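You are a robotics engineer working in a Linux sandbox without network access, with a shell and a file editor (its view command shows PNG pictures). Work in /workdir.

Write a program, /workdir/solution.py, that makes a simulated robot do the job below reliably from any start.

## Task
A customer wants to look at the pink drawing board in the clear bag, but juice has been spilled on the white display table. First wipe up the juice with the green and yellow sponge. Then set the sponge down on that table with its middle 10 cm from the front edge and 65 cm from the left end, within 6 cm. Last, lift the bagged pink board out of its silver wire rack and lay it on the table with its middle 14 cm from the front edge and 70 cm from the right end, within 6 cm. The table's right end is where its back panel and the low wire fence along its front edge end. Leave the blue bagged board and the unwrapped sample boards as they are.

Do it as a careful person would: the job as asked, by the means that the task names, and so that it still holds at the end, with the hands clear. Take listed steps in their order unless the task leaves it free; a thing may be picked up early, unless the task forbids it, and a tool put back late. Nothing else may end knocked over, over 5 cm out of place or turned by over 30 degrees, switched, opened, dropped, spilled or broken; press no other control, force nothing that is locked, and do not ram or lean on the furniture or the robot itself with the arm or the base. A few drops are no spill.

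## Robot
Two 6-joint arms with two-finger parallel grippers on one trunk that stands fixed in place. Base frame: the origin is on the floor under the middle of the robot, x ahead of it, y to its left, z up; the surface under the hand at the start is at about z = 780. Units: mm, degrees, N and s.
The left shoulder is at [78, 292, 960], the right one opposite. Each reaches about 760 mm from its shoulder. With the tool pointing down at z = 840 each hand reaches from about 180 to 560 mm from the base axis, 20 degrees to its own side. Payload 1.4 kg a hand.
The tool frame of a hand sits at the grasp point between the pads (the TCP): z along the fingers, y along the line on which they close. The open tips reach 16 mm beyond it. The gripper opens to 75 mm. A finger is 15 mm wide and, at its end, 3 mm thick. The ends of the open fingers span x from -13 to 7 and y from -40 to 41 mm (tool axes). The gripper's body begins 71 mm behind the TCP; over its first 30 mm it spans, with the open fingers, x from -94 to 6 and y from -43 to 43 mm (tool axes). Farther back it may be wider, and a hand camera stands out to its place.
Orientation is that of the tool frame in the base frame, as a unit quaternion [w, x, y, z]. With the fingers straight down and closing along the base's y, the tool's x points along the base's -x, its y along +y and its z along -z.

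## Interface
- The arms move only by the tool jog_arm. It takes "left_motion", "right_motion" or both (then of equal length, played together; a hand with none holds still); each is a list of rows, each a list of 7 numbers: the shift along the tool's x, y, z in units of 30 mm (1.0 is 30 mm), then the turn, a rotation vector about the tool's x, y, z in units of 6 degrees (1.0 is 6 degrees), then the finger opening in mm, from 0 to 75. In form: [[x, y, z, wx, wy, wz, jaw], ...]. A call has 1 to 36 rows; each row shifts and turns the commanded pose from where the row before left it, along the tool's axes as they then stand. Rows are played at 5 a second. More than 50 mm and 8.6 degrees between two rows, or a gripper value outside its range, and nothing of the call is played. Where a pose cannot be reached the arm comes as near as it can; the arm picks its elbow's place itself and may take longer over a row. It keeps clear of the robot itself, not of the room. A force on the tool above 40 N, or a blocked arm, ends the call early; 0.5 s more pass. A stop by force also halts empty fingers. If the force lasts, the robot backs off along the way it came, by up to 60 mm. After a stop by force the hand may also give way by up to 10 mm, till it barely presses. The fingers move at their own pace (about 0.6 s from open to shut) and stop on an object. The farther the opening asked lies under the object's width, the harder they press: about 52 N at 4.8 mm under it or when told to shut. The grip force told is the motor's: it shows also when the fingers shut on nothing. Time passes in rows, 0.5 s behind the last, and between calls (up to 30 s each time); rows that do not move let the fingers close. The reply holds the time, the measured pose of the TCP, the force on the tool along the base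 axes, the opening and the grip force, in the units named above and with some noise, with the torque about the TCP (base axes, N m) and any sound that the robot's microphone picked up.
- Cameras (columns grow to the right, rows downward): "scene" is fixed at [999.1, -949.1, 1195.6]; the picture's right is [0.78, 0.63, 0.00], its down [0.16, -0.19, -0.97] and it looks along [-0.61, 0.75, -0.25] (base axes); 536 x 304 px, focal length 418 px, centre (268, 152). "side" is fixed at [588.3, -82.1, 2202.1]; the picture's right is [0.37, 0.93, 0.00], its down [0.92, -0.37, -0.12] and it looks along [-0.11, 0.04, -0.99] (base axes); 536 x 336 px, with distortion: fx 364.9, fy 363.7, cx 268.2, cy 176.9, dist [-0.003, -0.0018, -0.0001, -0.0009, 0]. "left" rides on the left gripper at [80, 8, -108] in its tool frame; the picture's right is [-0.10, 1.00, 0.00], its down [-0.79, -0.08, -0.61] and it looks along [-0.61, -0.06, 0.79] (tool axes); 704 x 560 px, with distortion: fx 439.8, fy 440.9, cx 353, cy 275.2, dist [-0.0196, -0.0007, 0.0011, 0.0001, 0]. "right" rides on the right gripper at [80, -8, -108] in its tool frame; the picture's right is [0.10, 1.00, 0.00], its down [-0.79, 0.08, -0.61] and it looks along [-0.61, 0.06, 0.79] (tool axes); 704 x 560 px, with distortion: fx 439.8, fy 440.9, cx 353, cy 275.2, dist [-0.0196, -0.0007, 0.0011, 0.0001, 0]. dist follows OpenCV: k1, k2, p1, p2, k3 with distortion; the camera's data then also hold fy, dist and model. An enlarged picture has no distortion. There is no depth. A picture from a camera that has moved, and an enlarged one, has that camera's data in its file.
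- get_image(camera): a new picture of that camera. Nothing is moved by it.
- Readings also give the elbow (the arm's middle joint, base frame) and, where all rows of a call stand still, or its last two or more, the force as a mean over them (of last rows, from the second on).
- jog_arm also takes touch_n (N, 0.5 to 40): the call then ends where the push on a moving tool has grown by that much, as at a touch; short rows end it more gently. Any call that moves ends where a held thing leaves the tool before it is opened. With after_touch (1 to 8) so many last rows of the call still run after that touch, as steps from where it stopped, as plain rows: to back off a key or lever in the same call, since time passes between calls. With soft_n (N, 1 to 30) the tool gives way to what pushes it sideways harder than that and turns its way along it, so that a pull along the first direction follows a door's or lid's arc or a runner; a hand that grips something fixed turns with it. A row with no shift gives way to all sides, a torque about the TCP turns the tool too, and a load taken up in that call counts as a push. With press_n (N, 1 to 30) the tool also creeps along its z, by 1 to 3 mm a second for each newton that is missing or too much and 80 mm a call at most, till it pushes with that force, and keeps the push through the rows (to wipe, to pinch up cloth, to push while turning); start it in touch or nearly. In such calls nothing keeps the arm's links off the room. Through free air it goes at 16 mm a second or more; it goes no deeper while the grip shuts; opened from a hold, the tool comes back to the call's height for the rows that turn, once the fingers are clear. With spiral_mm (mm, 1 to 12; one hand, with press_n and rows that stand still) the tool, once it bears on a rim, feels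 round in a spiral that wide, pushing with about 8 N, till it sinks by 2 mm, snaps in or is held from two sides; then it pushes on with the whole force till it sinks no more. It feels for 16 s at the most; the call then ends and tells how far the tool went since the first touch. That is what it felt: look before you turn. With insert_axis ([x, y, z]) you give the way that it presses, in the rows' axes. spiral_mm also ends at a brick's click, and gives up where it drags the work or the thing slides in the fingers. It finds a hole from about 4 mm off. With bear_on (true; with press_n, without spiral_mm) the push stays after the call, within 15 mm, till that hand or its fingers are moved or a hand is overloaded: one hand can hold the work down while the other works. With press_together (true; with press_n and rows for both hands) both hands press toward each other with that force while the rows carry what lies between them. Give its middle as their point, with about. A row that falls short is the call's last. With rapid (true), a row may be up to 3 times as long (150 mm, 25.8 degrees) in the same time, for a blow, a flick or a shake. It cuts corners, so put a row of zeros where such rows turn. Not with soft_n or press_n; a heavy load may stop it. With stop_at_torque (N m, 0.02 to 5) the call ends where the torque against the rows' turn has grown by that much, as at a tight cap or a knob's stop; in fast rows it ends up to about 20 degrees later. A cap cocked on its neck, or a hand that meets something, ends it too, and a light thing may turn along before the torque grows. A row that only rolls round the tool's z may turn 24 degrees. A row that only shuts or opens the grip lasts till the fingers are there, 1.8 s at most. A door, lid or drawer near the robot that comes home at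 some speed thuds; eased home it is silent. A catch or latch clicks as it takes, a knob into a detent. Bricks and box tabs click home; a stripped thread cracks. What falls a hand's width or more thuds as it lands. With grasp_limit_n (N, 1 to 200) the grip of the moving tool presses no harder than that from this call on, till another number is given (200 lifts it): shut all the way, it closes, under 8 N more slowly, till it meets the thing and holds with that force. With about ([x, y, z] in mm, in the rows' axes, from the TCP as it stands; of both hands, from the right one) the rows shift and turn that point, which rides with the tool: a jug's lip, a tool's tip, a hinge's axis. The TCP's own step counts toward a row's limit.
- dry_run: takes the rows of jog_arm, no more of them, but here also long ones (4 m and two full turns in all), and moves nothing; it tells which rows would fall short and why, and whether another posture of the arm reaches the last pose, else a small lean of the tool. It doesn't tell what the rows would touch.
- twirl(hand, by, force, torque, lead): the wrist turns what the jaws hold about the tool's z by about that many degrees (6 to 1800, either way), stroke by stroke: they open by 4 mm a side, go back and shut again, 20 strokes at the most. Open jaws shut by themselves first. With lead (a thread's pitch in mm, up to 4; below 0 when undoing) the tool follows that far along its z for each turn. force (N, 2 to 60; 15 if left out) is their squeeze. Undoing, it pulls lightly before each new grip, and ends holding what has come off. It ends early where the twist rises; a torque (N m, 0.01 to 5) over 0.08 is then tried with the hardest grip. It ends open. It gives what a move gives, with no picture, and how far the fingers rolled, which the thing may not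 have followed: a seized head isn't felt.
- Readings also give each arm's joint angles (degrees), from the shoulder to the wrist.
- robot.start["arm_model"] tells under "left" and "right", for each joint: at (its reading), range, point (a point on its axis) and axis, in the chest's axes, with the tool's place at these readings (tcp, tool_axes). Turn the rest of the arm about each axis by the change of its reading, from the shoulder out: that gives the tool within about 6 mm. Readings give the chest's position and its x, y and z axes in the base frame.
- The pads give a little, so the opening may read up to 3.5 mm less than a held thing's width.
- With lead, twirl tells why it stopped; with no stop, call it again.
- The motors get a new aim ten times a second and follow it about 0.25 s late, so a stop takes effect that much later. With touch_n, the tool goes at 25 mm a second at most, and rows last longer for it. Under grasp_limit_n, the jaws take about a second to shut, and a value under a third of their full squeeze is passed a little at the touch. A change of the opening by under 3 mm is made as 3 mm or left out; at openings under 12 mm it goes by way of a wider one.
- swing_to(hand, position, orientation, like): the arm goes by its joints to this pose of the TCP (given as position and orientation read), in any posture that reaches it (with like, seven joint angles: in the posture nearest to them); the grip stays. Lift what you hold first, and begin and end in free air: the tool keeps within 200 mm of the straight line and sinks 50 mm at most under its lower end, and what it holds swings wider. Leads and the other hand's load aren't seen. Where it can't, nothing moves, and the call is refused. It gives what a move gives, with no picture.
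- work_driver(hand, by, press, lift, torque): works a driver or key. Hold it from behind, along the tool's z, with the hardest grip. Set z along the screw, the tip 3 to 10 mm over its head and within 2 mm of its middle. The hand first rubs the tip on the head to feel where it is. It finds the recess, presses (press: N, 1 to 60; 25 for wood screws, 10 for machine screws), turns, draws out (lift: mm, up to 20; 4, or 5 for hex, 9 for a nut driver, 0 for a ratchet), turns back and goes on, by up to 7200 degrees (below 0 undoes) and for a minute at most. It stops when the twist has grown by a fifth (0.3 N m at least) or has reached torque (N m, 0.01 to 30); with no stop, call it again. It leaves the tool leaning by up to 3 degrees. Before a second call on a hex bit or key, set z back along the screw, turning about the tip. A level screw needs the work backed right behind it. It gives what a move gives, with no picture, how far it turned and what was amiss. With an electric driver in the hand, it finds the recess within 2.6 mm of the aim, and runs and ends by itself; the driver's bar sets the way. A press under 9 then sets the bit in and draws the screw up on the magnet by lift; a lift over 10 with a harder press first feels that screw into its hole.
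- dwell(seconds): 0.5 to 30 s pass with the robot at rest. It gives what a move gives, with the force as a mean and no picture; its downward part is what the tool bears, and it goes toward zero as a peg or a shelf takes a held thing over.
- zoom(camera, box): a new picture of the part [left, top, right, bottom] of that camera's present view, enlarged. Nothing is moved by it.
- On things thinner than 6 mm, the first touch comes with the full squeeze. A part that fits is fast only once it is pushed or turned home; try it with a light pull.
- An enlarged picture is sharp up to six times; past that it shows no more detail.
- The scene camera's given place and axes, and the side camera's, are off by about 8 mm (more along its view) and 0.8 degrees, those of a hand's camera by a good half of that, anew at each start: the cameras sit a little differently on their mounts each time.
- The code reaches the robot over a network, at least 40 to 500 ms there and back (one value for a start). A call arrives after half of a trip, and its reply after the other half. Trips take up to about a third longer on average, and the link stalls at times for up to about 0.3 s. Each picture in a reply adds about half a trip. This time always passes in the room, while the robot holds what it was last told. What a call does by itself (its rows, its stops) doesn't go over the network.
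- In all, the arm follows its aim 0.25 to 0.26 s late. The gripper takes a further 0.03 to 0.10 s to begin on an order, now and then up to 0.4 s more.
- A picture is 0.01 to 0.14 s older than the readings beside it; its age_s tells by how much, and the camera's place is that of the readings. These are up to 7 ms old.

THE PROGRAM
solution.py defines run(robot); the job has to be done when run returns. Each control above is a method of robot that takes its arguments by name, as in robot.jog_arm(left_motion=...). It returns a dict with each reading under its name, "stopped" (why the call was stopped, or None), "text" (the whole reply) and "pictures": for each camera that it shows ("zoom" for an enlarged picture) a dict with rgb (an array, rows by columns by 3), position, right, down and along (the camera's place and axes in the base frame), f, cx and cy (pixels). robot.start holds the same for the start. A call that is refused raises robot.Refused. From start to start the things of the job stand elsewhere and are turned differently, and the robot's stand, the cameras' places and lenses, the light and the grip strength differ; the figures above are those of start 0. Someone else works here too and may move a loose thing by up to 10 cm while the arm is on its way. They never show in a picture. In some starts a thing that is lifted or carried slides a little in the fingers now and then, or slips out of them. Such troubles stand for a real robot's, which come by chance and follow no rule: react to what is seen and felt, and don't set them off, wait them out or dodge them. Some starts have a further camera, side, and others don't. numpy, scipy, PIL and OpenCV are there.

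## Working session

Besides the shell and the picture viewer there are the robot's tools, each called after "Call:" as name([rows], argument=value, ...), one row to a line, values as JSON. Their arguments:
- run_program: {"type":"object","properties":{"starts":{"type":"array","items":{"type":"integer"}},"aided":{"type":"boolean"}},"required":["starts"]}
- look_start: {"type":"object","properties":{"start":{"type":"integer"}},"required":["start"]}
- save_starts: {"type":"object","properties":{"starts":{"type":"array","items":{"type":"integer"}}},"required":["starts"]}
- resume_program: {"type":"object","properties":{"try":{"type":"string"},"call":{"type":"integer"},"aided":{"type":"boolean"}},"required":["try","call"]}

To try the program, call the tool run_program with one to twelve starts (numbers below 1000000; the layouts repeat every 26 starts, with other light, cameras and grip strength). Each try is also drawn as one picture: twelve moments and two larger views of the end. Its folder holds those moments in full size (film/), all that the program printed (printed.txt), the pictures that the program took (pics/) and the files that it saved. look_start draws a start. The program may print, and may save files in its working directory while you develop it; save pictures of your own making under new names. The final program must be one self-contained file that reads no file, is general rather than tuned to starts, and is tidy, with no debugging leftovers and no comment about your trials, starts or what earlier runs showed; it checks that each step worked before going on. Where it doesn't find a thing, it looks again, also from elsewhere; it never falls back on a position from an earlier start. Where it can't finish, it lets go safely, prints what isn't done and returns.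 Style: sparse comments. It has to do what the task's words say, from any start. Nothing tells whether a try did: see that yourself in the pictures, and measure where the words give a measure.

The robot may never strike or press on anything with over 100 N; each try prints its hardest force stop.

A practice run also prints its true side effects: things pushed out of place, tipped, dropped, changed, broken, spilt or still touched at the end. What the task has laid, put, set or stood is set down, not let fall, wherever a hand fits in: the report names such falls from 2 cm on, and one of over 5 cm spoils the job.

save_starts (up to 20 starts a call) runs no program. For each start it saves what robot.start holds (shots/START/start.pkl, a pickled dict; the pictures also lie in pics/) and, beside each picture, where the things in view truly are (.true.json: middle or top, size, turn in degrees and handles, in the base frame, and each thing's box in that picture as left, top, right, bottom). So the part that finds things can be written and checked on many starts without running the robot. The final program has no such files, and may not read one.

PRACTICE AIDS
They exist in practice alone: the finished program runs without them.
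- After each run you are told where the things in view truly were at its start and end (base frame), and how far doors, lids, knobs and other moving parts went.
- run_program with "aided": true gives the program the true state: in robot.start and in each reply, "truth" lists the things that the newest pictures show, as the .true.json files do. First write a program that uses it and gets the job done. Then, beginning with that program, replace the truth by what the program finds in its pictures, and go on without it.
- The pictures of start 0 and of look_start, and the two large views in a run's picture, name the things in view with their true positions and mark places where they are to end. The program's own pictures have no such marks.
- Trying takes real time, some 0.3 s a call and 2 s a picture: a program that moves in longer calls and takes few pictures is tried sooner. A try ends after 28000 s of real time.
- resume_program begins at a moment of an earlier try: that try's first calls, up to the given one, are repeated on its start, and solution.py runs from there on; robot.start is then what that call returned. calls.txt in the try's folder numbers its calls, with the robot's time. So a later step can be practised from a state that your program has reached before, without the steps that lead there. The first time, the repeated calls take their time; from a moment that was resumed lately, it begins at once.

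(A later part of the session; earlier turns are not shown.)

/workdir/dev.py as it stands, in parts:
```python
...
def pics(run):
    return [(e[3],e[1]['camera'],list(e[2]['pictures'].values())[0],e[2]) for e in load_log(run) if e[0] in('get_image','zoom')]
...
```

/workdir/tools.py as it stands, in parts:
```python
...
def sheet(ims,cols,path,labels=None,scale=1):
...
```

```bash
cd /workdir && cat src/d_job.py src/z_dev.py build.py
```

```text
# ---------------------------------------------------------------- the job

PARK = {"left": (-60, 0, 90, 70, 90, 0), "right": (0, -25, 80, 80, 90, 0)}
SURVEY = {
    "left": [(-60, 30, 50, 70, 90, -10), (-40, 20, 65, 75, 110, -10), (-35, 15, 85, 75, 75, -65),
             (50, 0, 100, 60, 115, -95), (25, 25, 75, 75, 100, 55), (10, 20, 85, 75, 100, -15),
             (0, -10, 90, 80, 90, 0)],
    "right": [(-35, -15, 80, 80, 60, 110), (-25, 0, 55, 82, 90, 0), (25, -30, 75, 75, 75, -100),
              (45, 30, 60, 70, 110, -75), (55, 5, 95, 45, 110, -95), (45, -15, 85, 82, 90, 0),
              (55, 0, 85, 82, 90, 55), (45, 10, 100, 50, 75, 95), (20, 0, 75, 80, 65, 30)],
}
OVER_TABLE = [(0, -10, 90, 80, 90, 0), (45, -10, 60, 80, 115, -110), (20, -10, 90, 80, 90, 0)]
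OVER_SPILL = [(45, -15, 85, 82, 90, 0)]
OVER_RACK = [(-35, -15, 80, 80, 60, 110), (35, -10, 85, 80, 135, -110)]
OVER_BOARD = [(45, -10, 60, 80, 115, -110), (20, -10, 65, 80, 100, -110)]
TURNING_OVER = (20, -12, 70, 50, 105, 10)
LAYING = (60, 30, 95, 0, 140, -55)

FACE_UP = axes([0, -1, 0], [-1, 0, 0], [0, 0, -1])
EDGE_ON = axes([1, 0, 0], [0, 0, 1], [0, -1, 0])
HANDLE = shift(-8, 118) @ EDGE_ON


def leaning(heading, lean):
    """The tool leaning outward from straight down, with its camera on the near side."""
    return turn(z=heading) @ turn(y=-lean) @ DOWN


def racked(lean):
    """A board that leans towards the robot, handle up."""
    return turn(y=-lean) @ axes([0, 1, 0], [0, 0, 1], [1, 0, 0])


def lying(x, y, tilt=0.0):
    """A board face up, with its handle side raised about its far edge."""
    return shift(x + BOARD[1] / 2, y) @ turn(y=tilt) @ shift(-BOARD[1] / 2, 0, BOARD[2] / 2) @ FACE_UP


def sidelong(x, y, z, pitch):
    """The tool pointing ahead and down, one finger above the other."""
    return shift(x, y, z) @ turn(y=pitch) @ FACE_UP @ EDGE_ON


def heading_of(pose):
    return np.degrees(np.arctan2(pose[1, 0], pose[0, 0]))


def first(results, missing):
    for result in results:
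        if result is not None:
            return result
    raise Trouble(missing + " was not found")


def raise_hand(arm):
    arm.jaw = OPEN
    place = shift(*arm.pose[:3, 3])
    if place[2, 3] < 170:
        arm.move(shift(40, 0, 60) @ place @ leaning(0, 15), shift(20, 0, 240) @ place @ leaning(0, 35))
    arm.swing(np.r_[arm.joints[0], PARK[arm.side][1:]])
    arm.swing(PARK[arm.side])


def survey(arm, way, depths):
    """Calibrates the arm on the table's front edge and returns the y of the table's end on its side."""
    postures, views = SURVEY[arm.side], []
    for view in arm.looks(postures):
        views.append(view)
        if len(views) % len(postures) == 0 and calibrate(arm, views):
            outward = views[0::len(postures)] + views[1::len(postures)]
            ends = np.sort([end for end in (table_end(view, way, depths) for view in outward) if end is not None])
            note(arm.side, 'ends', ends)  #DBG
            if len(ends) > 1 and np.diff(ends).min() < 25:
                return ends[np.diff(ends).argmin():][:2].mean()
    raise Trouble("the table's front edge and %s end were not found" % arm.side)


class Job:
    def __init__(self, robot):
        self.left, self.right = Arm(robot, "left"), Arm(robot, "right")
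        self.sponge_depth = None

    def measure_table(self):
        raise_hand(self.right)
        raise_hand(self.left)
        self.board_goal = np.array([140.0, survey(self.right, -1, (400, 740)) + 700])
        self.right.swing(PARK["right"])
        self.sponge_goal = np.array([100.0, survey(self.left, 1, (45, 200)) - 650])
        note('goals', self.sponge_goal, self.board_goal)  #DBG

    # ------------------------------------------------------------ sponge

    def look_for_sponge(self):
        return first(map(find_sponge, self.left.looks(OVER_TABLE)), "the sponge")

    def sponge_grasp(self, pose, height):
        """The grasp across the sponge that suits the wrist best, and the posture over it."""
        options = []
        for heading in (heading_of(pose), heading_of(pose) + 180):
            grasp = shift(*pose[:2, 3], height - 7) @ leaning(heading, 20)
            low, room = self.left.posture(grasp, np.array([0, 45, 65, 70, 90, 0.0]))
            high, more_room = self.left.posture(grasp @ shift(z=-110), low)
            options.append((min(room, more_room, 10) - abs(low[5]) / 100, grasp, high))
        room, grasp, high = max(options, key=lambda option: option[0])
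        if room < 0:
            raise Trouble("the sponge is out of reach")
        return grasp, high

    def reach_sponge(self, sponge):
        """Brings the open fingers round the sponge; False if it is no longer where it was seen."""
        arm = self.left
        grasp, hover = self.sponge_grasp(*sponge[::2])
        arm.swing(hover)
        for back in (45, 0):
            sponge = find_sponge(arm.look())
            told('sponge')  #DBG
            if sponge is None:
                break
            seen, grasp = grasp, self.sponge_grasp(*sponge[::2])[0]
            change = np.abs(difference(seen, grasp))
            if change[:3].max() > 25 or change[3:].max() > 20:
                break
            arm.move(grasp @ shift(z=-back), step=15)
            if back == 0:
                self.sponge_depth = grasp[2, 3]
                return True
            arm.settle(arm.target)
        arm.sag = np.zeros(6)
        arm.swing(hover)
        return False

    def pick_up_sponge(self):
        arm = self.left
        for _ in range(6):
            if self.reach_sponge(self.look_for_sponge()):
                arm.grip(0, least_width=8, grasp_limit_n=20)
                arm.grip(0, least_width=8)
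                arm.sag = np.zeros(6)
                arm.move(shift(z=30) @ arm.target, step=15)
                return
        raise Trouble("the sponge could not be picked up")

    def release_sponge(self):
        arm = self.left
        arm.grip(OPEN)
        arm.move(shift(z=90) @ arm.target)
        self.sponge_depth = None

    def with_sponge(self, action):
        """Does something with the sponge in hand, picking it up again if it slips."""
        for _ in range(6):
            try:
                if self.sponge_depth is None:
                    self.pick_up_sponge()
                return action()
            except Slipped:
                note('SLIPPED sponge')  #DBG
                self.release_sponge()
        raise Trouble("the sponge keeps slipping")

    def sponge_at(self, x, y, lift):
        return shift(x, y, self.sponge_depth + lift) @ leaning(-5, 20)

    def strokes(self, wet):
        low, high = wet.min(0), wet.max(0)
        lanes = np.linspace(low[0] + 5, high[0] - 25, int((high[0] - low[0]) / 25) + 2)
        for x in np.clip(lanes, 50, 215):
            self.left.move(self.sponge_at(x, high[1] + 50, 30))
            self.left.move(self.sponge_at(x, high[1] + 50, -20), self.sponge_at(x, low[1] - 35, -20),
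                           self.sponge_at(x, low[1] - 35, 30), step=15)
        self.left.move(self.sponge_at(*self.sponge_goal, 30))

    def juice_left(self, wet):
        """The points that are still wet in and round a patch."""
        xs = np.arange(max(wet[:, 0].min() - 50, 5), min(wet[:, 0].max() + 50, 280), 2.0)
        ys = np.arange(wet[:, 1].min() - 90, wet[:, 1].max() + 60, 2.0)
        for view in self.right.looks(OVER_SPILL):
            left_over, clear = juice(view, xs, ys, 0.08)
            note('wet', left_over.sum() * 4, clear.mean())  #DBG
            if clear.mean() > 0.9:
                self.right.swing(PARK["right"])
                return grid(xs, ys)[left_over]
        raise Trouble("the wiped patch could not be seen")

    def wipe(self):
        spill = wet = first(map(find_spill, self.left.looks(OVER_TABLE)), "the spill")
        note('spill', wet.min(0), wet.max(0))  #DBG
        for _ in range(4):
            self.with_sponge(lambda: self.strokes(wet))
            wet = self.juice_left(spill)
            if len(wet) < 25:
                return
        raise Trouble("some juice is left")

    def set_sponge_down(self):
        aim = self.sponge_goal.copy()
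        for _ in range(4):
            self.with_sponge(lambda: self.left.move(self.sponge_at(*aim, 30), self.sponge_at(*aim, -2), step=12))
            self.release_sponge()
            miss = self.look_for_sponge()[0][:2, 3] - self.sponge_goal
            told('sponge')  #DBG
            if np.linalg.norm(miss) < 25:
                return
        raise Trouble("the sponge does not stay in its place")

    # ------------------------------------------------------------ board

    def look_in_rack(self):
        guesses = [shift(x, y) @ racked(lean) @ shift(0, BOARD[1] / 2, BOARD[2] / 2)
                   for x in range(40, 240, 15) for y in range(-620, -200, 20) for lean in range(15, 55, 10)]
        for view in self.right.looks(OVER_RACK):
            pose = find_board([view], guesses, [30, 30, 30, 10, 10, 10])
            told('bagged drawing board', 'three-hoop board rack')  #DBG
            if pose is not None:
                return view, pose
        raise Trouble("the bagged board was not found in its rack")

    def reach_board(self):
        """Brings the open fingers round the board's handle; None if it is no longer where it was seen."""
        arm = self.right
        overview, board = self.look_in_rack()
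        hover, room = arm.posture(board @ HANDLE @ shift(z=-130), np.array([-45, -15, 100, 65, 65, 50.0]))
        if room < 1:
            raise Trouble("the board is out of reach")
        arm.swing(hover)
        for back in (70, 0):
            board = find_board([overview, arm.look()], [board], [15, 15, 15, 5, 5, 5])
            told('bagged drawing board')  #DBG
            if board is None:
                break
            arm.move(board @ HANDLE @ shift(z=-back), step=15)
            if back == 0:
                return board
            arm.settle(arm.target)
        arm.sag = np.zeros(6)
        arm.swing(hover)
        return None

    def lift_board(self):
        arm = self.right
        board = first((self.reach_board() for _ in range(4)), "a steady hold on the board")
        arm.grip(0, least_width=20, grasp_limit_n=200)
        arm.sag = np.zeros(6)
        grasp = board @ HANDLE
        # the aim leads the hand, which sags under the load
        for step, lean in (((22, 10, 70), 5), ((25, 35, 170), 8), ((0, 55, 235), 24)):
            arm.move(shift(*grasp[:3, 3] + step) @ turn(y=-lean) @ shift(*-grasp[:3, 3]) @ grasp, step=15)
            arm.look(); told('bagged drawing board', 'three-hoop board rack')  #DBG

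    def look_at_board(self, guesses, spread):
        return first((find_board([view], guesses, spread) for view in self.left.looks(OVER_BOARD)), "the board")

    def lower_board(self):
        """Lays the board with its handle over the front edge, which leaves room for the lower finger."""
        arm, x, y = self.right, 95, self.board_goal[1] + 25
        arm.swing(TURNING_OVER, step=25, angle=5)
        self.left.look(); told('bagged drawing board')  #DBG
        arm.swing(arm.posture(shift(-10, 0, 130) @ lying(x, y, 20) @ HANDLE, np.array(LAYING, float))[0], step=25, angle=5)
        slides = [arm.pose @ nudge([u, 0, v, 0, angle, 0]) @ inverse(HANDLE)
                  for u in range(-90, 91, 15) for v in (0, 20) for angle in range(-40, 41, 10)]
        held = inverse(self.look_at_board(slides, [20, 20, 10, 3, 3, 10])) @ arm.pose
        told('bagged drawing board')  #DBG
        note('held', difference(HANDLE, held))  #DBG
        held = shift(*held[:2, 3]) @ turn(z=heading_of(held)) @ EDGE_ON
        arm.move(shift(z=30) @ lying(x, y, 20) @ held, step=15)
        arm.move(lying(x, y, 16) @ held, step=8)
        # a slack grip lets the board pivot flat between the fingers
        arm.grip(0, grasp_limit_n=4)
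        arm.move(*(pivoted(lying(x, y, tilt) @ held, slack) for tilt, slack in ((10, 8), (5, 17), (0, 26))), step=8)
        self.left.look(); told('bagged drawing board')  #DBG
        arm.grip(OPEN)
        arm.move(shift(-33, 0, 18) @ pivoted(arm.target, 21), step=8, angle=4)
        arm.move(shift(-10, 0, 40) @ pivoted(arm.target, 8), step=15)

    def slide_board_in(self):
        arm, goal = self.right, self.board_goal[0] - 8
        guesses = [lying(x, self.board_goal[1] + y) @ turn(z=yaw)
                   for x in range(50, 200, 15) for y in range(-100, 150, 15) for yaw in range(-30, 31, 10)]
        board = self.look_at_board(guesses, [20, 20, 5, 3, 3, 10])
        told('bagged drawing board', 'header card')  #DBG
        x, y = apply(board, [0, BOARD[1] / 2, 0])[:2]
        arm.grip(0, grasp_limit_n=20)
        arm.move(sidelong(x - 25, y, 75, 55), sidelong(x - 25, y, 33, 55), step=15)
        arm.settle(arm.target)
        x -= 9
        for _ in range(4):
            if board[0, 3] > goal - 4:
                break
            x += goal - board[0, 3]
            arm.move(sidelong(x, y, 33, 55), step=6)
            board = self.look_at_board([board], [20, 20, 5, 3, 3, 10])
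            told('bagged drawing board')  #DBG
        arm.sag = np.zeros(6)
        arm.move(sidelong(x - 35, y, 50, 55), sidelong(x - 35, y, 180, 55))
        arm.swing(TURNING_OVER)
        board = self.look_at_board([board], [20, 20, 5, 3, 3, 10])
        told('bagged drawing board', 'header card', 'sponge')  #DBG
        if np.linalg.norm(board[:2, 3] - self.board_goal) > 50:
            raise Trouble("the board lies off its place")

    def lay_board(self):
        self.left.swing(OVER_BOARD[0])
        self.lift_board()
        self.lower_board()
        self.slide_board_in()


def pivoted(pose, angle):
    """The pose pitched down about its own point."""
    return shift(*pose[:3, 3]) @ turn(y=angle) @ shift(*-pose[:3, 3]) @ pose


def run(robot):
    job = Job(robot)
    job.measure_table()
    job.wipe()
    job.set_sponge_down()
    job.lay_board()


import pickle, traceback, time as _time
np.set_printoptions(precision=1, suppress=True, linewidth=250)
_dbg = open('dbg.txt', 'w'); _log = []; _state = {'n': 0}
def note(*a):
    print('[%d]' % _state['n'], *a, file=_dbg, flush=True)
def keep(tag, *a):
    _log.append((tag, *a))
def told(*names):
    for t in _state.get('truth', []):
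        if t['name'] in names:
            note('   truth', {k: v for k, v in t.items() if k not in ('box', 'size')})
def true_of(name):
    return [t for t in _state['all'].values() if t['name'] == name][0]
class Recorder:
    def __init__(s, robot):
        s._r = robot; s.start = robot.start; s.Refused = robot.Refused
        _state['all'] = {t['name']: t for t in robot.start.get('truth', [])}
        _log.append(('start', robot.start))
    def __getattr__(s, name):
        def call(**k):
            r = getattr(s._r, name)(**k); _state['n'] += 1
            if r.get('pictures') and 'truth' in r:
                _state['truth'] = r['truth']; _state['all'].update({t['name']: t for t in r['truth']})
            extra = [l for l in r['text'].split('\n') if name == 'jog_arm' and not l.startswith(('left_', 'right_', 'clock', 'chest')) and 'joints allow' not in l]
            if extra: note('   text', extra)
            _log.append((name, k, r, _state['n']))
            return r
        return call
_run = run
def run(robot):
    try:
        _run(Recorder(robot))
    except Exception:
        note(traceback.format_exc()); print(traceback.format_exc()[-600:])
    finally:
        note('cpu', _time.process_time())
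        pickle.dump(_log, open('log.pkl', 'wb'))
import sys, dev
if len(sys.argv)>1 and sys.argv[1]=='final': s=dev.source(True)
else: s=dev.source()+''.join(open(f).read() for f in sys.argv[1:])+open('/workdir/src/z_dev.py').read()
compile(s,'solution.py','exec'); open('/workdir/solution.py','w').write(s); print(len(s.splitlines()),'lines')
```

```bash
cd /workdir && cat dev.py dbg.sh plan2.py /tmp/s3.py; ls runs; ls runs/014_*/ | head -30
```

```text
import sys, pickle, glob, re, time, numpy as np
np.set_printoptions(precision=1,suppress=True,linewidth=220)
def source(final=False):
    s=''.join(open(f).read() for f in sorted(glob.glob('/workdir/src/[a-y]_*.py')))
    if final: s=''.join(l for l in s.splitlines(True) if '#DBG' not in l)
    return s
def note(*a): print(*a)
exec(compile(source(),'src','exec'))
class Fake:
    def __init__(s,start): s.start=start
def things(r): return {x['name']:x for x in r['truth']}
def survey007():
    for run in sorted(glob.glob('/workdir/runs/007*')):
        try: L=pickle.load(open(run+'/log.pkl','rb'))
        except Exception as e: continue
        if L[-1][0]!='start': continue
        st=L[-1][2]
        arms={s:Arm(Fake(st),s) for s in('left','right')}; V=[]
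        for i in range(22):
            tag,cam,r,last=L[i]; arms[cam].read(last); V.append(View(arms[cam],r['pictures'][cam]))
        yield run[-7:],things(st),arms,V
def topview(v,x0,x1,y0,y1,z=0,res=1.,marks=100):
    import cv2
    xs,ys=np.arange(x1,x0,-res),np.arange(y1,y0,-res); im,ok=v.sample(v.rgb,grid(xs,ys,z))
    if marks:
        for x in range(int(np.ceil(x0/marks))*marks,int(x1),marks):
            r=int((x1-x)/res); cv2.putText(im,str(x),(0,r),0,0.4,(255,0,0),1)
            for y in range(int(np.ceil(y0/marks))*marks,int(y1),marks):
                c=int((y1-y)/res); cv2.drawMarker(im,(c,r),(255,0,0),cv2.MARKER_CROSS,5); cv2.putText(im,str(y),(c-10,12),0,0.4,(255,0,0),1)
    return im
from tools import sheet
def load_log(run):
    d=sorted(glob.glob('/workdir/runs/%s*'%run))[0] if not run.startswith('/') else run
    return pickle.load(open(d+'/log.pkl','rb'))
def pics(run):
    return [(e[3],e[1]['camera'],list(e[2]['pictures'].values())[0],e[2]) for e in load_log(run) if e[0] in('get_image','zoom')]
def show(run,lo=0,hi=9999,cols=4,scale=0.5,path='/workdir/view/a.png'):
    P=[p for p in pics(run) if lo<=p[0]<=hi]; sheet([p[2]['rgb'] for p in P],cols,path,[p[0] for p in P],scale)
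def replay(run):
    """arms (calibrated on the first 2 surveys) and all hand views of a run, by call number"""
    import io, contextlib
    L=load_log(run); st=L[0][1]; arms={s:Arm(Fake(st),s) for s in('left','right')}; V={}; T={}
    for e in L[1:]:
        if len(e)<4 or not isinstance(e[2],dict): continue
        name,k,r,n=e
        if 'left_position' in r:
            for a in arms.values(): a.read(r)
        if name=='get_image' and k['camera'] in arms:
            V[n]=View(arms[k['camera']],r['pictures'][k['camera']])
            if 'truth' in r: T[n]=things(r)
    with contextlib.redirect_stdout(io.StringIO()):
        for s,a in arms.items(): calibrate(a,[v for v in V.values() if v.arm is a][:len(SURVEY[s])])
    return arms,V,T
def overlay(v,pose=None,mask=None,corners=None):
    im=v.rgb.copy()
    if mask is not None: cv2.drawContours(im,cv2.findContours(mask.astype('u1'),cv2.RETR_LIST,cv2.CHAIN_APPROX_NONE)[0],-1,(0,255,0),1)
    if pose is not None:
        P=v.project(apply(pose,slab(BOARD_OUTLINE,27)+[0,0,4.5] if corners is None else corners))
        cv2.polylines(im,[cv2.convexHull(np.round(P).astype('i4'))],True,(0,0,255),1)
    return im
#!/bin/bash
# dbg.sh run from-pattern
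sed -n "/$2/,\$p" runs/$1/dbg.txt | sed -E "s/'name': //; s/bagged drawing //; s/'centre': //; s/\.0([],])/\1/g; s/np.float64//g; s/, 'corners.*//; s/, 'moves.*'now'//; s/, 'shut_open.*//; s/ +/ /g; s/\[ /[/g; s/ q \[[^]]*\]//; s/ \{\}//" | cut -c1-${3:-150}
import sys; sys.path.insert(0,'/workdir')
from dev import *
st=pickle.load(open('/workdir/shots/0/start.pkl','rb')); R=Arm(Fake(st),'right'); Lf=Arm(Fake(st),'left')
FACE_UP=axes([0,-1,0],[-1,0,0],[0,0,-1])
def hold(b,u=0,v=118): return shift(u,v,0)@turn(z=-b)@axes([1,0,0],[0,0,1],[0,-1,0])
def lay(cx,cy,phi,th): return shift(cx,cy,0)@turn(z=phi)@shift(145)@turn(y=th)@shift(-145,0,18)@FACE_UP
def racked(lean,head=0): return turn(z=head)@turn(y=-lean)@axes([0,1,0],[0,0,1],[1,0,0])
OUT=[(115,145),(190,95),(215,50),(225,-10),(218,-75),(200,-115),(165,-145)]
pts=np.vstack([slab(OUT,36),[[u,v,18*s] for u in(-110,-55,0,55,110) for v in(-145,145) for s in(1,-1)]])
hdr=np.array([[-218-104*np.cos(a),v,-104*np.sin(a)] for a in np.radians([-30,0,45,90]) for v in(-135,0,135)])
boxes={'table':([0,-700,-50],[800,1100,0]),'gift':([293,-85,0],[455,35,80]),'sample':([285,100,0],[560,560,36]),'hoop1':([20,-523,0],[26,-408,100]),'hoop2':([165,-523,0],[171,-408,170]),'hoop3':([257,-523,0],[263,-408,145]),'fence':([3,-700,0],[12,-190,45]),'stack':([-100,-1000,0],[330,-700,200])}
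H=hold(0,-8)
def clear(B,dx,dy):
    out={}
    for nm,P in(('b',pts),('h',hdr)):
        P=apply(B,P)
        for k,(lo,hi) in boxes.items(): out[nm+k]=np.linalg.norm(np.maximum(np.maximum(lo-P,P-hi),0),axis=1).min()
        P=P+[395+dx,dy,780]; out[nm+'chest']=np.linalg.norm(np.maximum(np.maximum([-140,-380,880]-P,P-[140,380,1000]),0),axis=1).min()
    return out
def torques(q):
    pose,tw=R.forward(q,True); c=apply(pose@inverse(H),[-8,0,0])
    return np.array([(t[:3]@np.r_[c,1])@[0,0,-5.5] for t in tw])/1000
K=np.array([0,0.37,0.7,5.1,5.8,5.8])
def sagged(q):
    p=np.array(q,float)
    for _ in range(3): p=q+K*torques(p)
    return p
def links(arm,q):
    """points on the arm, base frame"""
    m=st['arm_model'][arm.side]; P=np.array(m['point'])[JOINTS]+st['chest position']; T=np.eye(4); out=[]
    for p,tw,a in zip(P,arm.twists,np.radians(q-arm.zero)):
        out.append(apply(T,p)); T=T@(np.eye(4)+np.sin(a)*tw+(1-np.cos(a))*tw@tw)
    tool=T@arm.home; out.append(apply(tool,[0,0,-100]))
    seg=np.vstack([np.linspace(a,b,6) for a,b in zip(out,out[1:])])
    return np.vstack([seg,apply(tool,[[0,-40,16],[0,40,16],[-94,43,-80],[-94,-43,-80],[90,0,-108]])])
STANDS=[(0,-50),(0,0),(0,50),(50,-50),(50,0),(50,50)]
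if __name__=='__main__':
    print(R.limits.T); print(np.array(st['arm_model']['right']['point']).round())
    for cmd,got in [((20,-5,75,55,105,10),(19.8,-4.2,77,61.2,103.5,10.3)),((62.9,26.4,94.8,15,144.5,-51.1),(63,27.2,95.7,18.4,138.6,-49.8))]:
        print(np.array(got)-cmd, torques(np.array(got))*10, sagged(np.array(cmd))-cmd)
import sys; sys.path.insert(0,'/workdir')
from plan2 import *
def check(steps,mids):
    worst={}; room=99; lift={}
    for dx,dy in STANDS:
      for oy in (-20,0,60):
        R.origin=np.array([395+dx,dy,780.]); R.bias[:]=0; g=shift(23,-422+oy,128)@racked(38)@H
        q,r=R.posture(g,np.array([-20,0,100,40,90,85.])); last=g; Q=[]
        for k,(d,lean) in enumerate(steps):
            goal=shift(*(g[:3,3]+d))@racked(lean)@hold(0,0,0)
            for p in between(last,goal,20,4):
                q,r=R.posture(p,q); room=min(room,r)
                if k: Q.append(q)
            last=goal
        q5,r5=R.posture(shift(z=130)@lay(85,25,0,20)@H,np.array([45,30,100,-30,90,-90.]))
        W=[q]+[np.array(m,float) for m in mids]+[q5]
        for out,qs in((lift,Q),(worst,[x for a,b in zip(W,W[1:]) for x in np.linspace(a,b,12)])):
            for f in qs:
                for k,v in clear(R.true(sagged(f))@inverse(H),dx,dy).items(): out[k]=min(out.get(k,999),v)
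    print(steps,mids,'room',round(room,1),'\n  lift',{k:int(v) for k,v in lift.items() if v<60},'\n  swing',{k:int(v) for k,v in worst.items() if v<70})
m=[(20,-12,70,50,105,10)]
check([((10,0,60),38),((20,20,170),44),((20,30,230),58)],m)
check([((10,0,60),38),((15,20,160),44),((10,30,220),58)],m)
check([((10,0,60),38),((15,20,160),44),((0,30,230),62)],m)
check([((10,0,60),38),((15,20,180),46)],[(-25,-12,72,55,80,70)]+m)
check([((10,0,60),38),((15,20,180),46)],[(-20,-15,70,55,85,65)]+m)
003_start9
004_start0
005_start0
006_start0
007_start0
007_start1
007_start14
007_start20
007_start3
007_start4
008_start0
009_start0
010_start0
011_start0
012_start0
012_start1
012_start4
013_start0
013_start4
014_start1
014_start10
014_start11
014_start12
014_start14
014_start15
014_start2
014_start3
014_start5
014_start7
014_start8
014_start9
runs/014_start1/:
calls.txt
dbg.txt
film
film.png
log.pkl
pics
printed.txt
solution.py

runs/014_start10/:
calls.txt
dbg.txt
film
film.png
log.pkl
pics
printed.txt
solution.py

runs/014_start11/:
dbg.txt
film
film.png
log.pkl
pics
printed.txt
solution.py

runs/014_start12/:
```

View /workdir/start0/pics/000_scene.png

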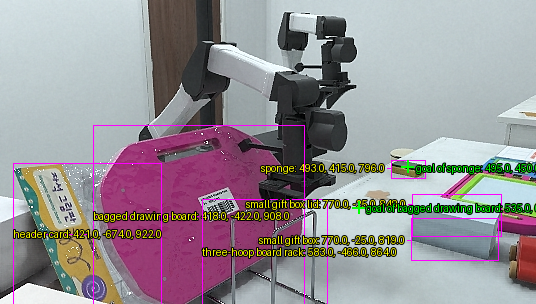

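```bash
cd /workdir && ./dbg.sh 014_start10 "board \[" 190 | head -60; cat runs/014_start10/printed.txt | head; tail -30 runs/014_start10/calls.txt | cut -c1-200
```

```text
[70] board [27.4 -419.4 128.4] axes [0.3 57.3 -0.1] [46. -0.2 34.2] misfit 0.9 score 0.64
[70] truth {'board', [418, -422, 908], 'yaw': -90, 'tilt': 128, 'foot_top_z': [782, 1033]}
[71] right play 7 p [-119.7 -424.7 327.3] err [1.7 0.6 0.6 0.3 0.6 0.4] F [2.2 -2.2 4.4] w 75.0 
[72] board [27.4 -419.4 128.1] axes [0.2 57.3 0. ] [45.9 -0.2 34.2] misfit 0.9 score 0.64
[72] truth {'board', [418, -422, 908], 'yaw': -90, 'tilt': 128, 'foot_top_z': [782, 1033]}
[73] right play 5 p [-86.9 -425.7 282.2] err [1.3 0.5 -3.7 -0.5 0.1 -0.1] F [0.3 -0.5 3.2] w 75.0 
[74] right play 1 p [-85.2 -427.9 277.3] err [-0.9 -1.1 1.2 -0.1 -0. 0.1] F [-2. 1.8 -1.7] w 75.0 
[75] board [27.8 -419.5 129.6] axes [0.1 57.3 -0.2] [45.9 0. 34.4] misfit 1.1 score 0.68
[75] truth {'board', [418, -422, 908], 'yaw': -90, 'tilt': 128, 'foot_top_z': [782, 1033]}
[76] right play 5 p [-42.7 -427.6 223.1] err [-0.6 -0.4 0.9 0.1 0.1 -0. ] F [-0.7 -1.7 2.1] w 75.0 
[77] right play 3 {'grasp_limit_n': 200} p [-42.2 -428.1 221.3] err [-1.1 -1.1 2.6 0.1 -0.2 0.1] F [-1.2 0.6 0.6] w 35.4 
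[78] right play 6 p [-35.5 -417.8 264.7] err [-0.8 -30.4 12.1 6.5 0.1 1.6] F [-1. 0.7 -7.5] w 36.0 
[79] truth {'board', [407, -413, 925], 'yaw': -90, 'tilt': 116, 'foot_top_z': [783, 1067]}
[79] truth {'three-hoop board rack', [574, -464, 864], 'yaw': -90, 'tilt': 0, 'foot_top_z': [780, 949]}
[80] right play 7 p [-32.6 -394.5 366. ] err [-2.4 -30.1 9.6 6.8 -0.2 1.5] F [-2.3 2.3 -9. ] w 33.4 
[81] truth {'board', [445, -392, 1034], 'yaw': -92, 'tilt': 133, 'foot_top_z': [914, 1154]}
[81] truth {'three-hoop board rack', [574, -464, 864], 'yaw': -90, 'tilt': 0, 'foot_top_z': [780, 949]}
[82] right play 5 p [-51.2 -377.2 424. ] err [-5.1 -34.7 9.9 8.6 -1.3 3.3] F [3.5 -0.4 1.6] w 33.4 
[83] truth {'board', [450, -375, 1119], 'yaw': -93, 'tilt': 147, 'foot_top_z': [1017, 1220]}
[83] truth {'three-hoop board rack', [574, -464, 864], 'yaw': -90, 'tilt': 0, 'foot_top_z': [780, 949]}
[84] text ['heard: thud, thud', 'stopped in row 19 (right hand): the held thing left the tool; the commanded pose is now the measured one']
[84] right play 19 p [16.9 -209.5 505.7] err [6.1 -4.9 -3.7 0.1 1.7 0.8] F [-0.4 -0.4 -0.5] w 0.0 stopped in row 19 (right hand): the held thing left the tool; the commanded pose is now the 
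[84] Traceback (most recent call last):
 File "solution.py", line 901, in run
 _run(Recorder(robot))
 ~~~~^^^^^^^^^^^^^^^^^
 File "solution.py", line 867, in run
 job.lay_board()
 ~~~~~~~~~~~~~^^
 File "solution.py", line 853, in lay_board
 self.lower_board()
 ~~~~~~~~~~~~~~~~^^
 File "solution.py", line 805, in lower_board
 arm.swing(TURNING_OVER, step=25, angle=5)
 ~~~~~~~~~^^^^^^^^^^^^^^^^^^^^^^^^^^^^^^^^
 File "solution.py", line 240, in swing
 self.expect_free(self.play(postures + [way[-1]]))
 ~~~~~~~~~~~~~~~~^^^^^^^^^^^^^^^^^^^^^^^^^^^^^^^^^
 File "solution.py", line 257, in expect_free
 raise Slipped("the %s hand lost what it held" % self.side)
<run_path>.Slipped: the right hand lost what it held

[84] cpu 3.539717073
 line 867, in run
    job.lay_board()
    ~~~~~~~~~~~~~^^
  File "solution.py", line 853, in lay_board
    self.lower_board()
    ~~~~~~~~~~~~~~~~^^
  File "solution.py", line 805, in lower_board
    arm.swing(TURNING_OVER, step=25, angle=5)
    ~~~~~~~~~^^^^^^^^^^^^^^^^^^^^^^^^^^^^^^^^
  File "solution.py", line 240, in swing
55 93.7 s jog_arm
56 98.2 s jog_arm
57 100.0 s jog_arm
58 104.5 s jog_arm
59 107.7 s jog_arm
60 109.8 s jog_arm
61 109.9 s get_image
62 112.0 s jog_arm
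63 113.5 s jog_arm
64 115.0 s jog_arm
65 116.4 s jog_arm
66 118.7 s jog_arm
67 118.8 s get_image
68 124.0 s jog_arm
69 128.7 s jog_arm
70 128.8 s get_image
71 131.0 s jog_arm
72 131.1 s get_image
73 132.9 s jog_arm
74 133.8 s jog_arm
75 133.9 s get_image
76 135.7 s jog_arm
77 137.4 s jog_arm
78 139.2 s jog_arm
79 139.3 s get_image
80 141.5 s jog_arm
81 141.6 s get_image
82 143.3 s jog_arm
83 143.5 s get_image
84 148.2 s jog_arm
```

View /workdir/runs/014_start9/film.png

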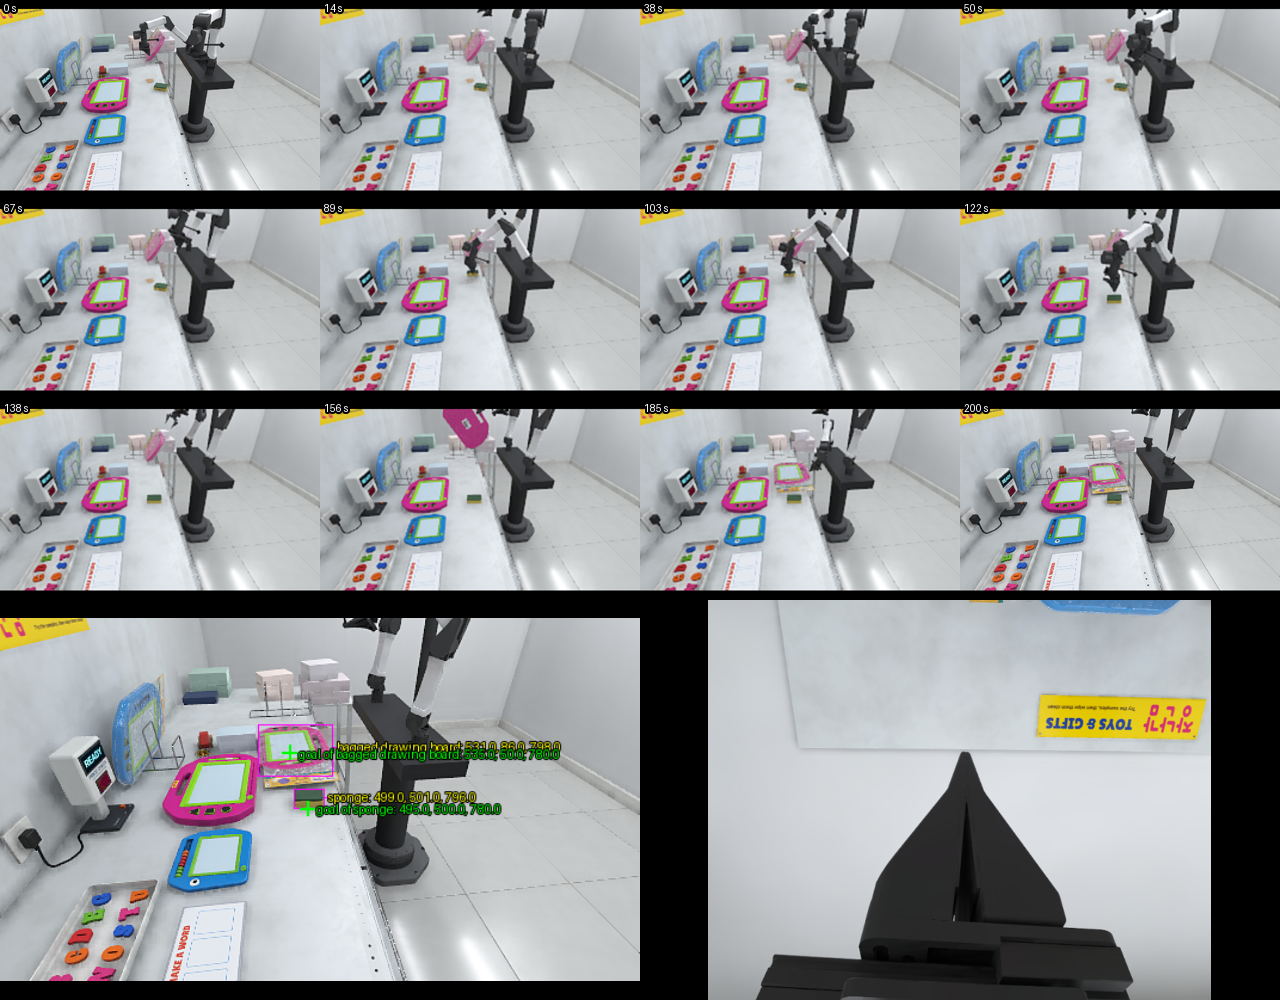

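```bash
cd /workdir && python -c "
from dev import *
ims=[];lab=[]
for run in ('014_start10','014_start9'):
    P=[p for p in pics(run) if p[1]=='right'][-4:]
    ims+=[p[2]['rgb'] for p in P]; lab+=[p[0] for p in P]
sheet(ims,4,'/workdir/view/a.png',lab,0.6)
"
```

```text
(no output)
```

View /workdir/view/a.png

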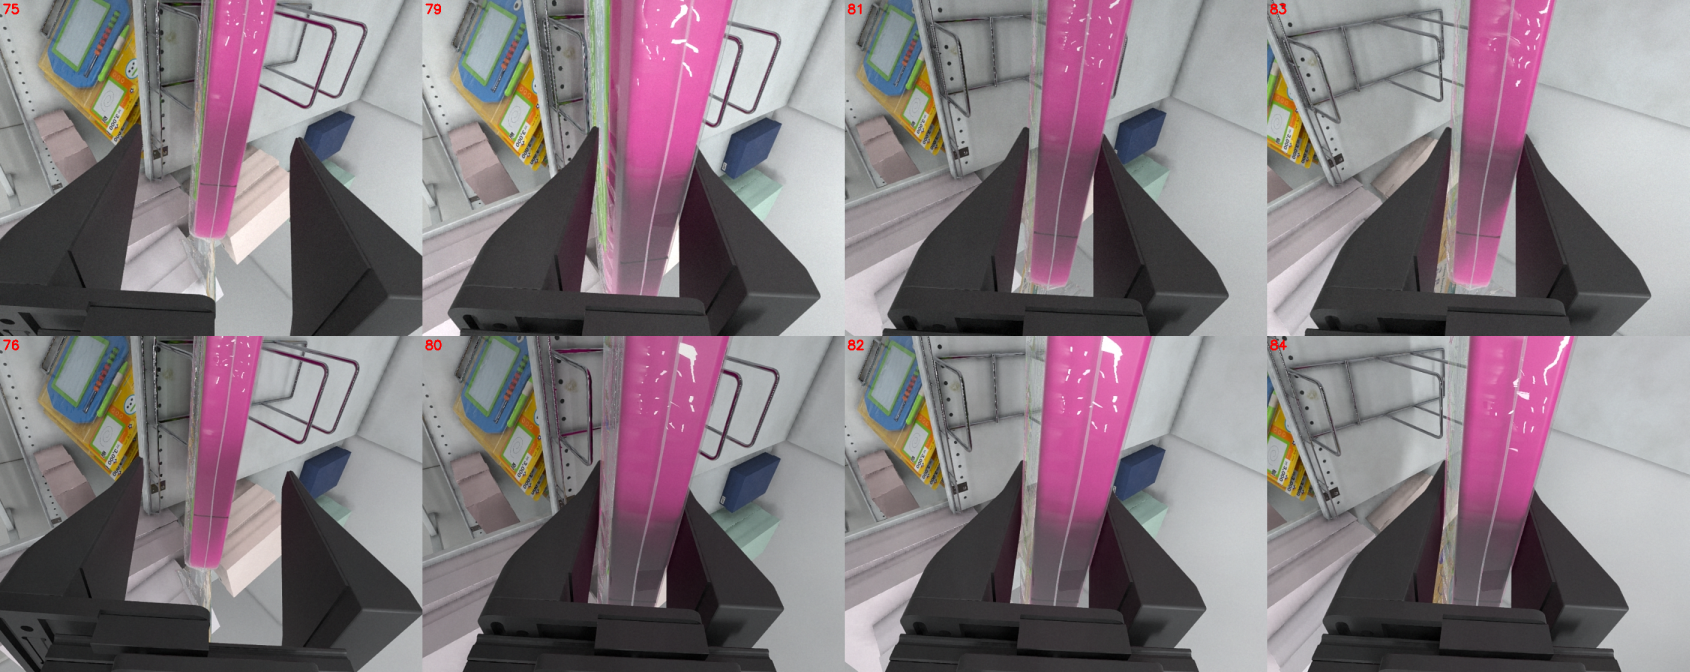

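```bash
cd /workdir && for s in 1 8 15 10; do echo == $s; grep -n "left play\|SLIP\|text\|sponge" runs/014_start$s/dbg.txt | sed -n '/grasp_limit_n.: 20/,$p' | grep -v "truth\|sponge \[" | sed -E "s/^[0-9]+://; s/ +/ /g; s/ err \[[^]]*\]//; s/ q \[[^]]*\]//; s/ \{\}//; s/left play //" | cut -c1-130 | head -24; done
```

```text
== 1
[50] 3 {'grasp_limit_n': 20} p [ 35.2 263.3 28. ] F [-0.5 -0.1 2.1] w 24.1 
[51] 3 p [ 35.9 262.8 29.9] F [ 0.4 -0.2 3.3] w 22.2 
[52] 2 p [ 28.9 265.9 45.6] F [-4.7 0.5 -1.4] w 19.2 
[53] 15 p [ 85.5 240. 59.4] F [-7.9 1. 0. ] w 3.3 
[53] SLIPPED sponge
[54] 3 p [ 85.6 240.4 59.8] F [-1.6 -0.1 0.5] w 74.7 
[55] 4 p [ 83.3 240.5 134.2] F [-2.7 0.9 -3.5] w 74.7 
[56] 7 p [-130.8 295.6 304.7] F [ 2.9 -0.4 4.1] w 74.7 
[58] 7 p [ 43.4 225.2 130.7] F [-5. 1.8 -0.2] w 74.7 
[60] 5 p [ 70.3 221.7 73.4] F [ 0.3 -0.2 0.2] w 74.7 
[61] 1 p [ 68.6 223.7 68.1] F [-0.7 -0.3 1.6] w 74.7 
[63] 3 p [ 79. 226.6 22. ] F [-7.8 0.3 2.1] w 74.7 
[64] 3 {'grasp_limit_n': 20} p [ 83.1 226.4 24.8] F [-2.3 -0.1 1.3] w 25.5 
[65] 3 p [ 83.1 226.4 24.8] F [-0.5 -0.2 2.4] w 24.1 
[66] 3 p [ 77.9 228.1 40.5] F [ 1.5 -0.5 -3.4] w 23.3 
[67] 2 p [ 82.6 239.6 49.4] F [ 6.2 -1.3 -1.5] w 23.3 
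[68] 19 p [80.7 81.6 42.1] F [-2.1 0.5 -1.8] w 23.3 
[69] 6 p [ 97.1 238.5 50.6] F [ 7.3 -1.7 -0.4] w 23.3 
[70] 19 p [95.9 82.1 43. ] F [-5.3 3.4 -3.1] w 23.3 
[71] 6 p [111.7 239.5 49.5] F [ 0.6 -0.2 -1.1] w 23.3 
[72] 19 p [110.1 81.5 46.7] F [-6.2 3.3 -2.2] w 23.3 
[73] 6 p [123.9 240.8 47.8] F [ 3.5 -0.7 -1.8] w 22.9 
 self.with_sponge(lambda: self.strokes(wet))
 File "solution.py", line 704, in with_sponge
== 8
[62] 3 {'grasp_limit_n': 20} p [ 47.5 287.5 25. ] F [-0.7 0.4 2.6] w 25.4 
[63] 3 p [ 48.5 287.9 26. ] F [-0.1 0.4 4. ] w 22.0 
[64] 3 p [ 39.6 288.1 45. ] F [-2.5 -0.5 -1.8] w 19.5 
[65] 9 p [ 84.1 242.5 57.3] F [-7.2 2.5 0.4] w 5.3 
[65] SLIPPED sponge
[66] 3 p [ 85. 241.6 57.3] F [-3.7 0.9 0.3] w 74.7 
[67] 4 p [ 83.1 241.9 138.3] F [-2.3 0.3 -3.9] w 74.7 
[68] 6 p [-79.4 302.1 294.7] F [-1.2 -1.3 -2.5] w 74.7 
[70] 6 p [ 45. 260.2 134.5] F [0.6 0.9 0.7] w 74.7 
[72] 5 p [ 66.7 255.8 72.4] F [0.2 0.1 2.9] w 74.7 
[73] 1 p [ 64.1 254.2 67. ] F [-3.9 -0.2 1. ] w 74.7 
[75] 3 p [ 73. 253. 21.9] F [-4.3 1.2 0.4] w 74.7 
[76] 3 {'grasp_limit_n': 20} p [ 78.5 251.2 23.8] F [-0.8 0.4 1.5] w 25.4 
[77] 3 p [ 78.5 250.9 23.8] F [-1.1 0.7 2.8] w 23.6 
[78] 2 p [ 71.4 252.4 42.5] F [-2.2 -0.2 -3. ] w 32.5 
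[79] 2 p [ 83.7 242.2 55.1] F [1.1 0.4 0. ] w 24.2 
[80] 19 p [82.5 84.6 45.4] F [-3.3 2.6 -4. ] w 21.7 
[81] 6 p [ 97.6 242.4 50.2] F [ 3.8 -1.3 -0.6] w 21.7 
[82] 19 p [95.7 83.5 45.3] F [ 1.2 0.6 -2.3] w 21.7 
[83] 6 p [110.1 241.3 50.2] F [3.1 0. 0.2] w 21.7 
[84] 19 p [109.6 83.6 45.4] F [ 4.8 -2.3 -2.5] w 21.7 
[85] 6 p [124.8 242.6 49.7] F [ 5.7 -1.1 0.2] w 21.7 
[86] 19 p [122.2 82.8 43.2] F [-0.1 1.3 -2.2] w 21.7 
[87] 13 p [100.2 454.6 55.8] F [-7.6 -4.1 0.4] w 21.7 
== 15
[62] 3 {'grasp_limit_n': 20} p [ 40.5 283.8 24.9] F [-1.3 -0.4 1.8] w 25.5 
[63] 3 p [ 40.7 284.5 25.5] F [ 0.5 -0.5 3.4] w 23.4 
[64] 3 p [ 33.5 285. 45.7] F [ 1.9 -1.7 -2.8] w 21.7 
[65] 7 p [ 85.5 238.6 57.2] F [1. 0.5 1.2] w 32.5 
[66] 19 p [83.7 79.1 44.6] F [-3.6 3.3 -2.2] w 21.3 
[67] 6 p [ 97.8 237.9 50.6] F [ 4. -0.7 -1.7] w 21.3 
[68] 19 p [97.5 81. 44.7] F [-4.3 2.5 -1.3] w 21.3 
[69] 6 p [113. 237.9 51.3] F [ 7.4 -1.5 -1. ] w 21.3 
[70] 19 p [110.1 80.7 44.3] F [ 6.2 -2.8 -2.5] w 21.3 
[71] 6 p [124.5 238.1 49.8] F [ 8.2 -1.4 -0.6] w 20.6 
[72] 19 p [125.4 80.1 50.9] F [-2.8 1.4 -1.8] w 7.3 
[72] SLIPPED sponge
[73] 3 p [125.1 79.1 50.9] F [-0.9 1.2 -1.2] w 74.9 
[74] 4 p [128.3 76.4 146.6] F [-4.8 2.4 -3.2] w 74.9 
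[75] 9 p [-85.7 299.9 297. ] F [ 3.4 -1.3 3.4] w 74.9 
[77] 9 p [ 82.9 60.1 131.5] F [-3.6 3.1 -1.7] w 74.9 
[79] 5 p [106.4 57.5 74.4] F [-4.7 2.2 0.7] w 74.9 
[80] 1 p [108.1 57.8 67.6] F [-8.3 3.1 0. ] w 74.9 
[82] 4 p [122.6 63.7 27.6] F [-5.6 1.8 1.2] w 74.9 
[83] 3 {'grasp_limit_n': 20} p [122.9 63.7 26.4] F [-0.2 -0.3 1.8] w 22.8 
[84] 3 p [122.9 64. 27.2] F [-3. 1.4 2.3] w 21.7 
[85] 3 p [116.5 67.3 37. ] F [-6.4 3.5 -1.9] w 20.6 
[86] 6 p [ 88. 235.9 54.3] F [ 7.8 -2. 0. ] w 7.7 
[86] SLIPPED sponge
== 10
[48] 3 {'grasp_limit_n': 20} p [ 91.4 258. 24.3] F [-2. -0.1 1.6] w 25.0 
[49] 3 p [ 91.4 257.8 24.3] F [-0.2 -0.2 2.6] w 24.4 
[50] 3 p [ 86.3 259.4 41.9] F [-0.4 0. -1.8] w 23.7 
[51] 2 p [ 86.6 242.8 47.8] F [-0.2 0.1 -2.3] w 23.3 
[52] 19 p [87. 88.8 46. ] F [ 4.6 -1.9 -3.2] w 23.3 
[53] 6 p [ 99.8 240.6 49.4] F [ 8.2 -1.1 -1. ] w 23.1 
[54] 19 p [99. 89. 43.6] F [ 0.5 1. -2.9] w 23.1 
[55] 6 p [112.4 239.8 49.7] F [ 8.7 -1.6 -2. ] w 23.1 
[56] 19 p [109.9 90.2 43.7] F [-4.2 2.8 -1.9] w 23.1 
[57] 6 p [123.7 240. 49.1] F [ 0.3 -0.7 -0.2] w 23.1 
[58] 19 p [121.7 90.1 43.1] F [ 1.4 -0.4 -2.4] w 23.1 
[59] 13 p [101.4 449.8 56.8] F [-9.2 -4.1 0.1] w 23.1 
[63] 4 p [103.9 451.9 30.1] F [-2.6 -1.4 2.4] w 23.1 
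[64] 3 p [103.5 451.7 29.3] F [1. 0.1 1.6] w 75.0 
[65] 4 p [ 98.9 450.9 105.8] F [-1. 0. -2.9] w 75.0 
[66] 8 p [-79.4 304.3 303.1] F [2.2 0.6 2.1] w 75.0 
[68] 21 p [-50. 165. 527.3] F [0.4 0. 0.8] w 75.0 
[84] text ['heard: thud, thud', 'stopped in row 19 (right hand): the held thing left the tool; the commanded pose is now the measu
```

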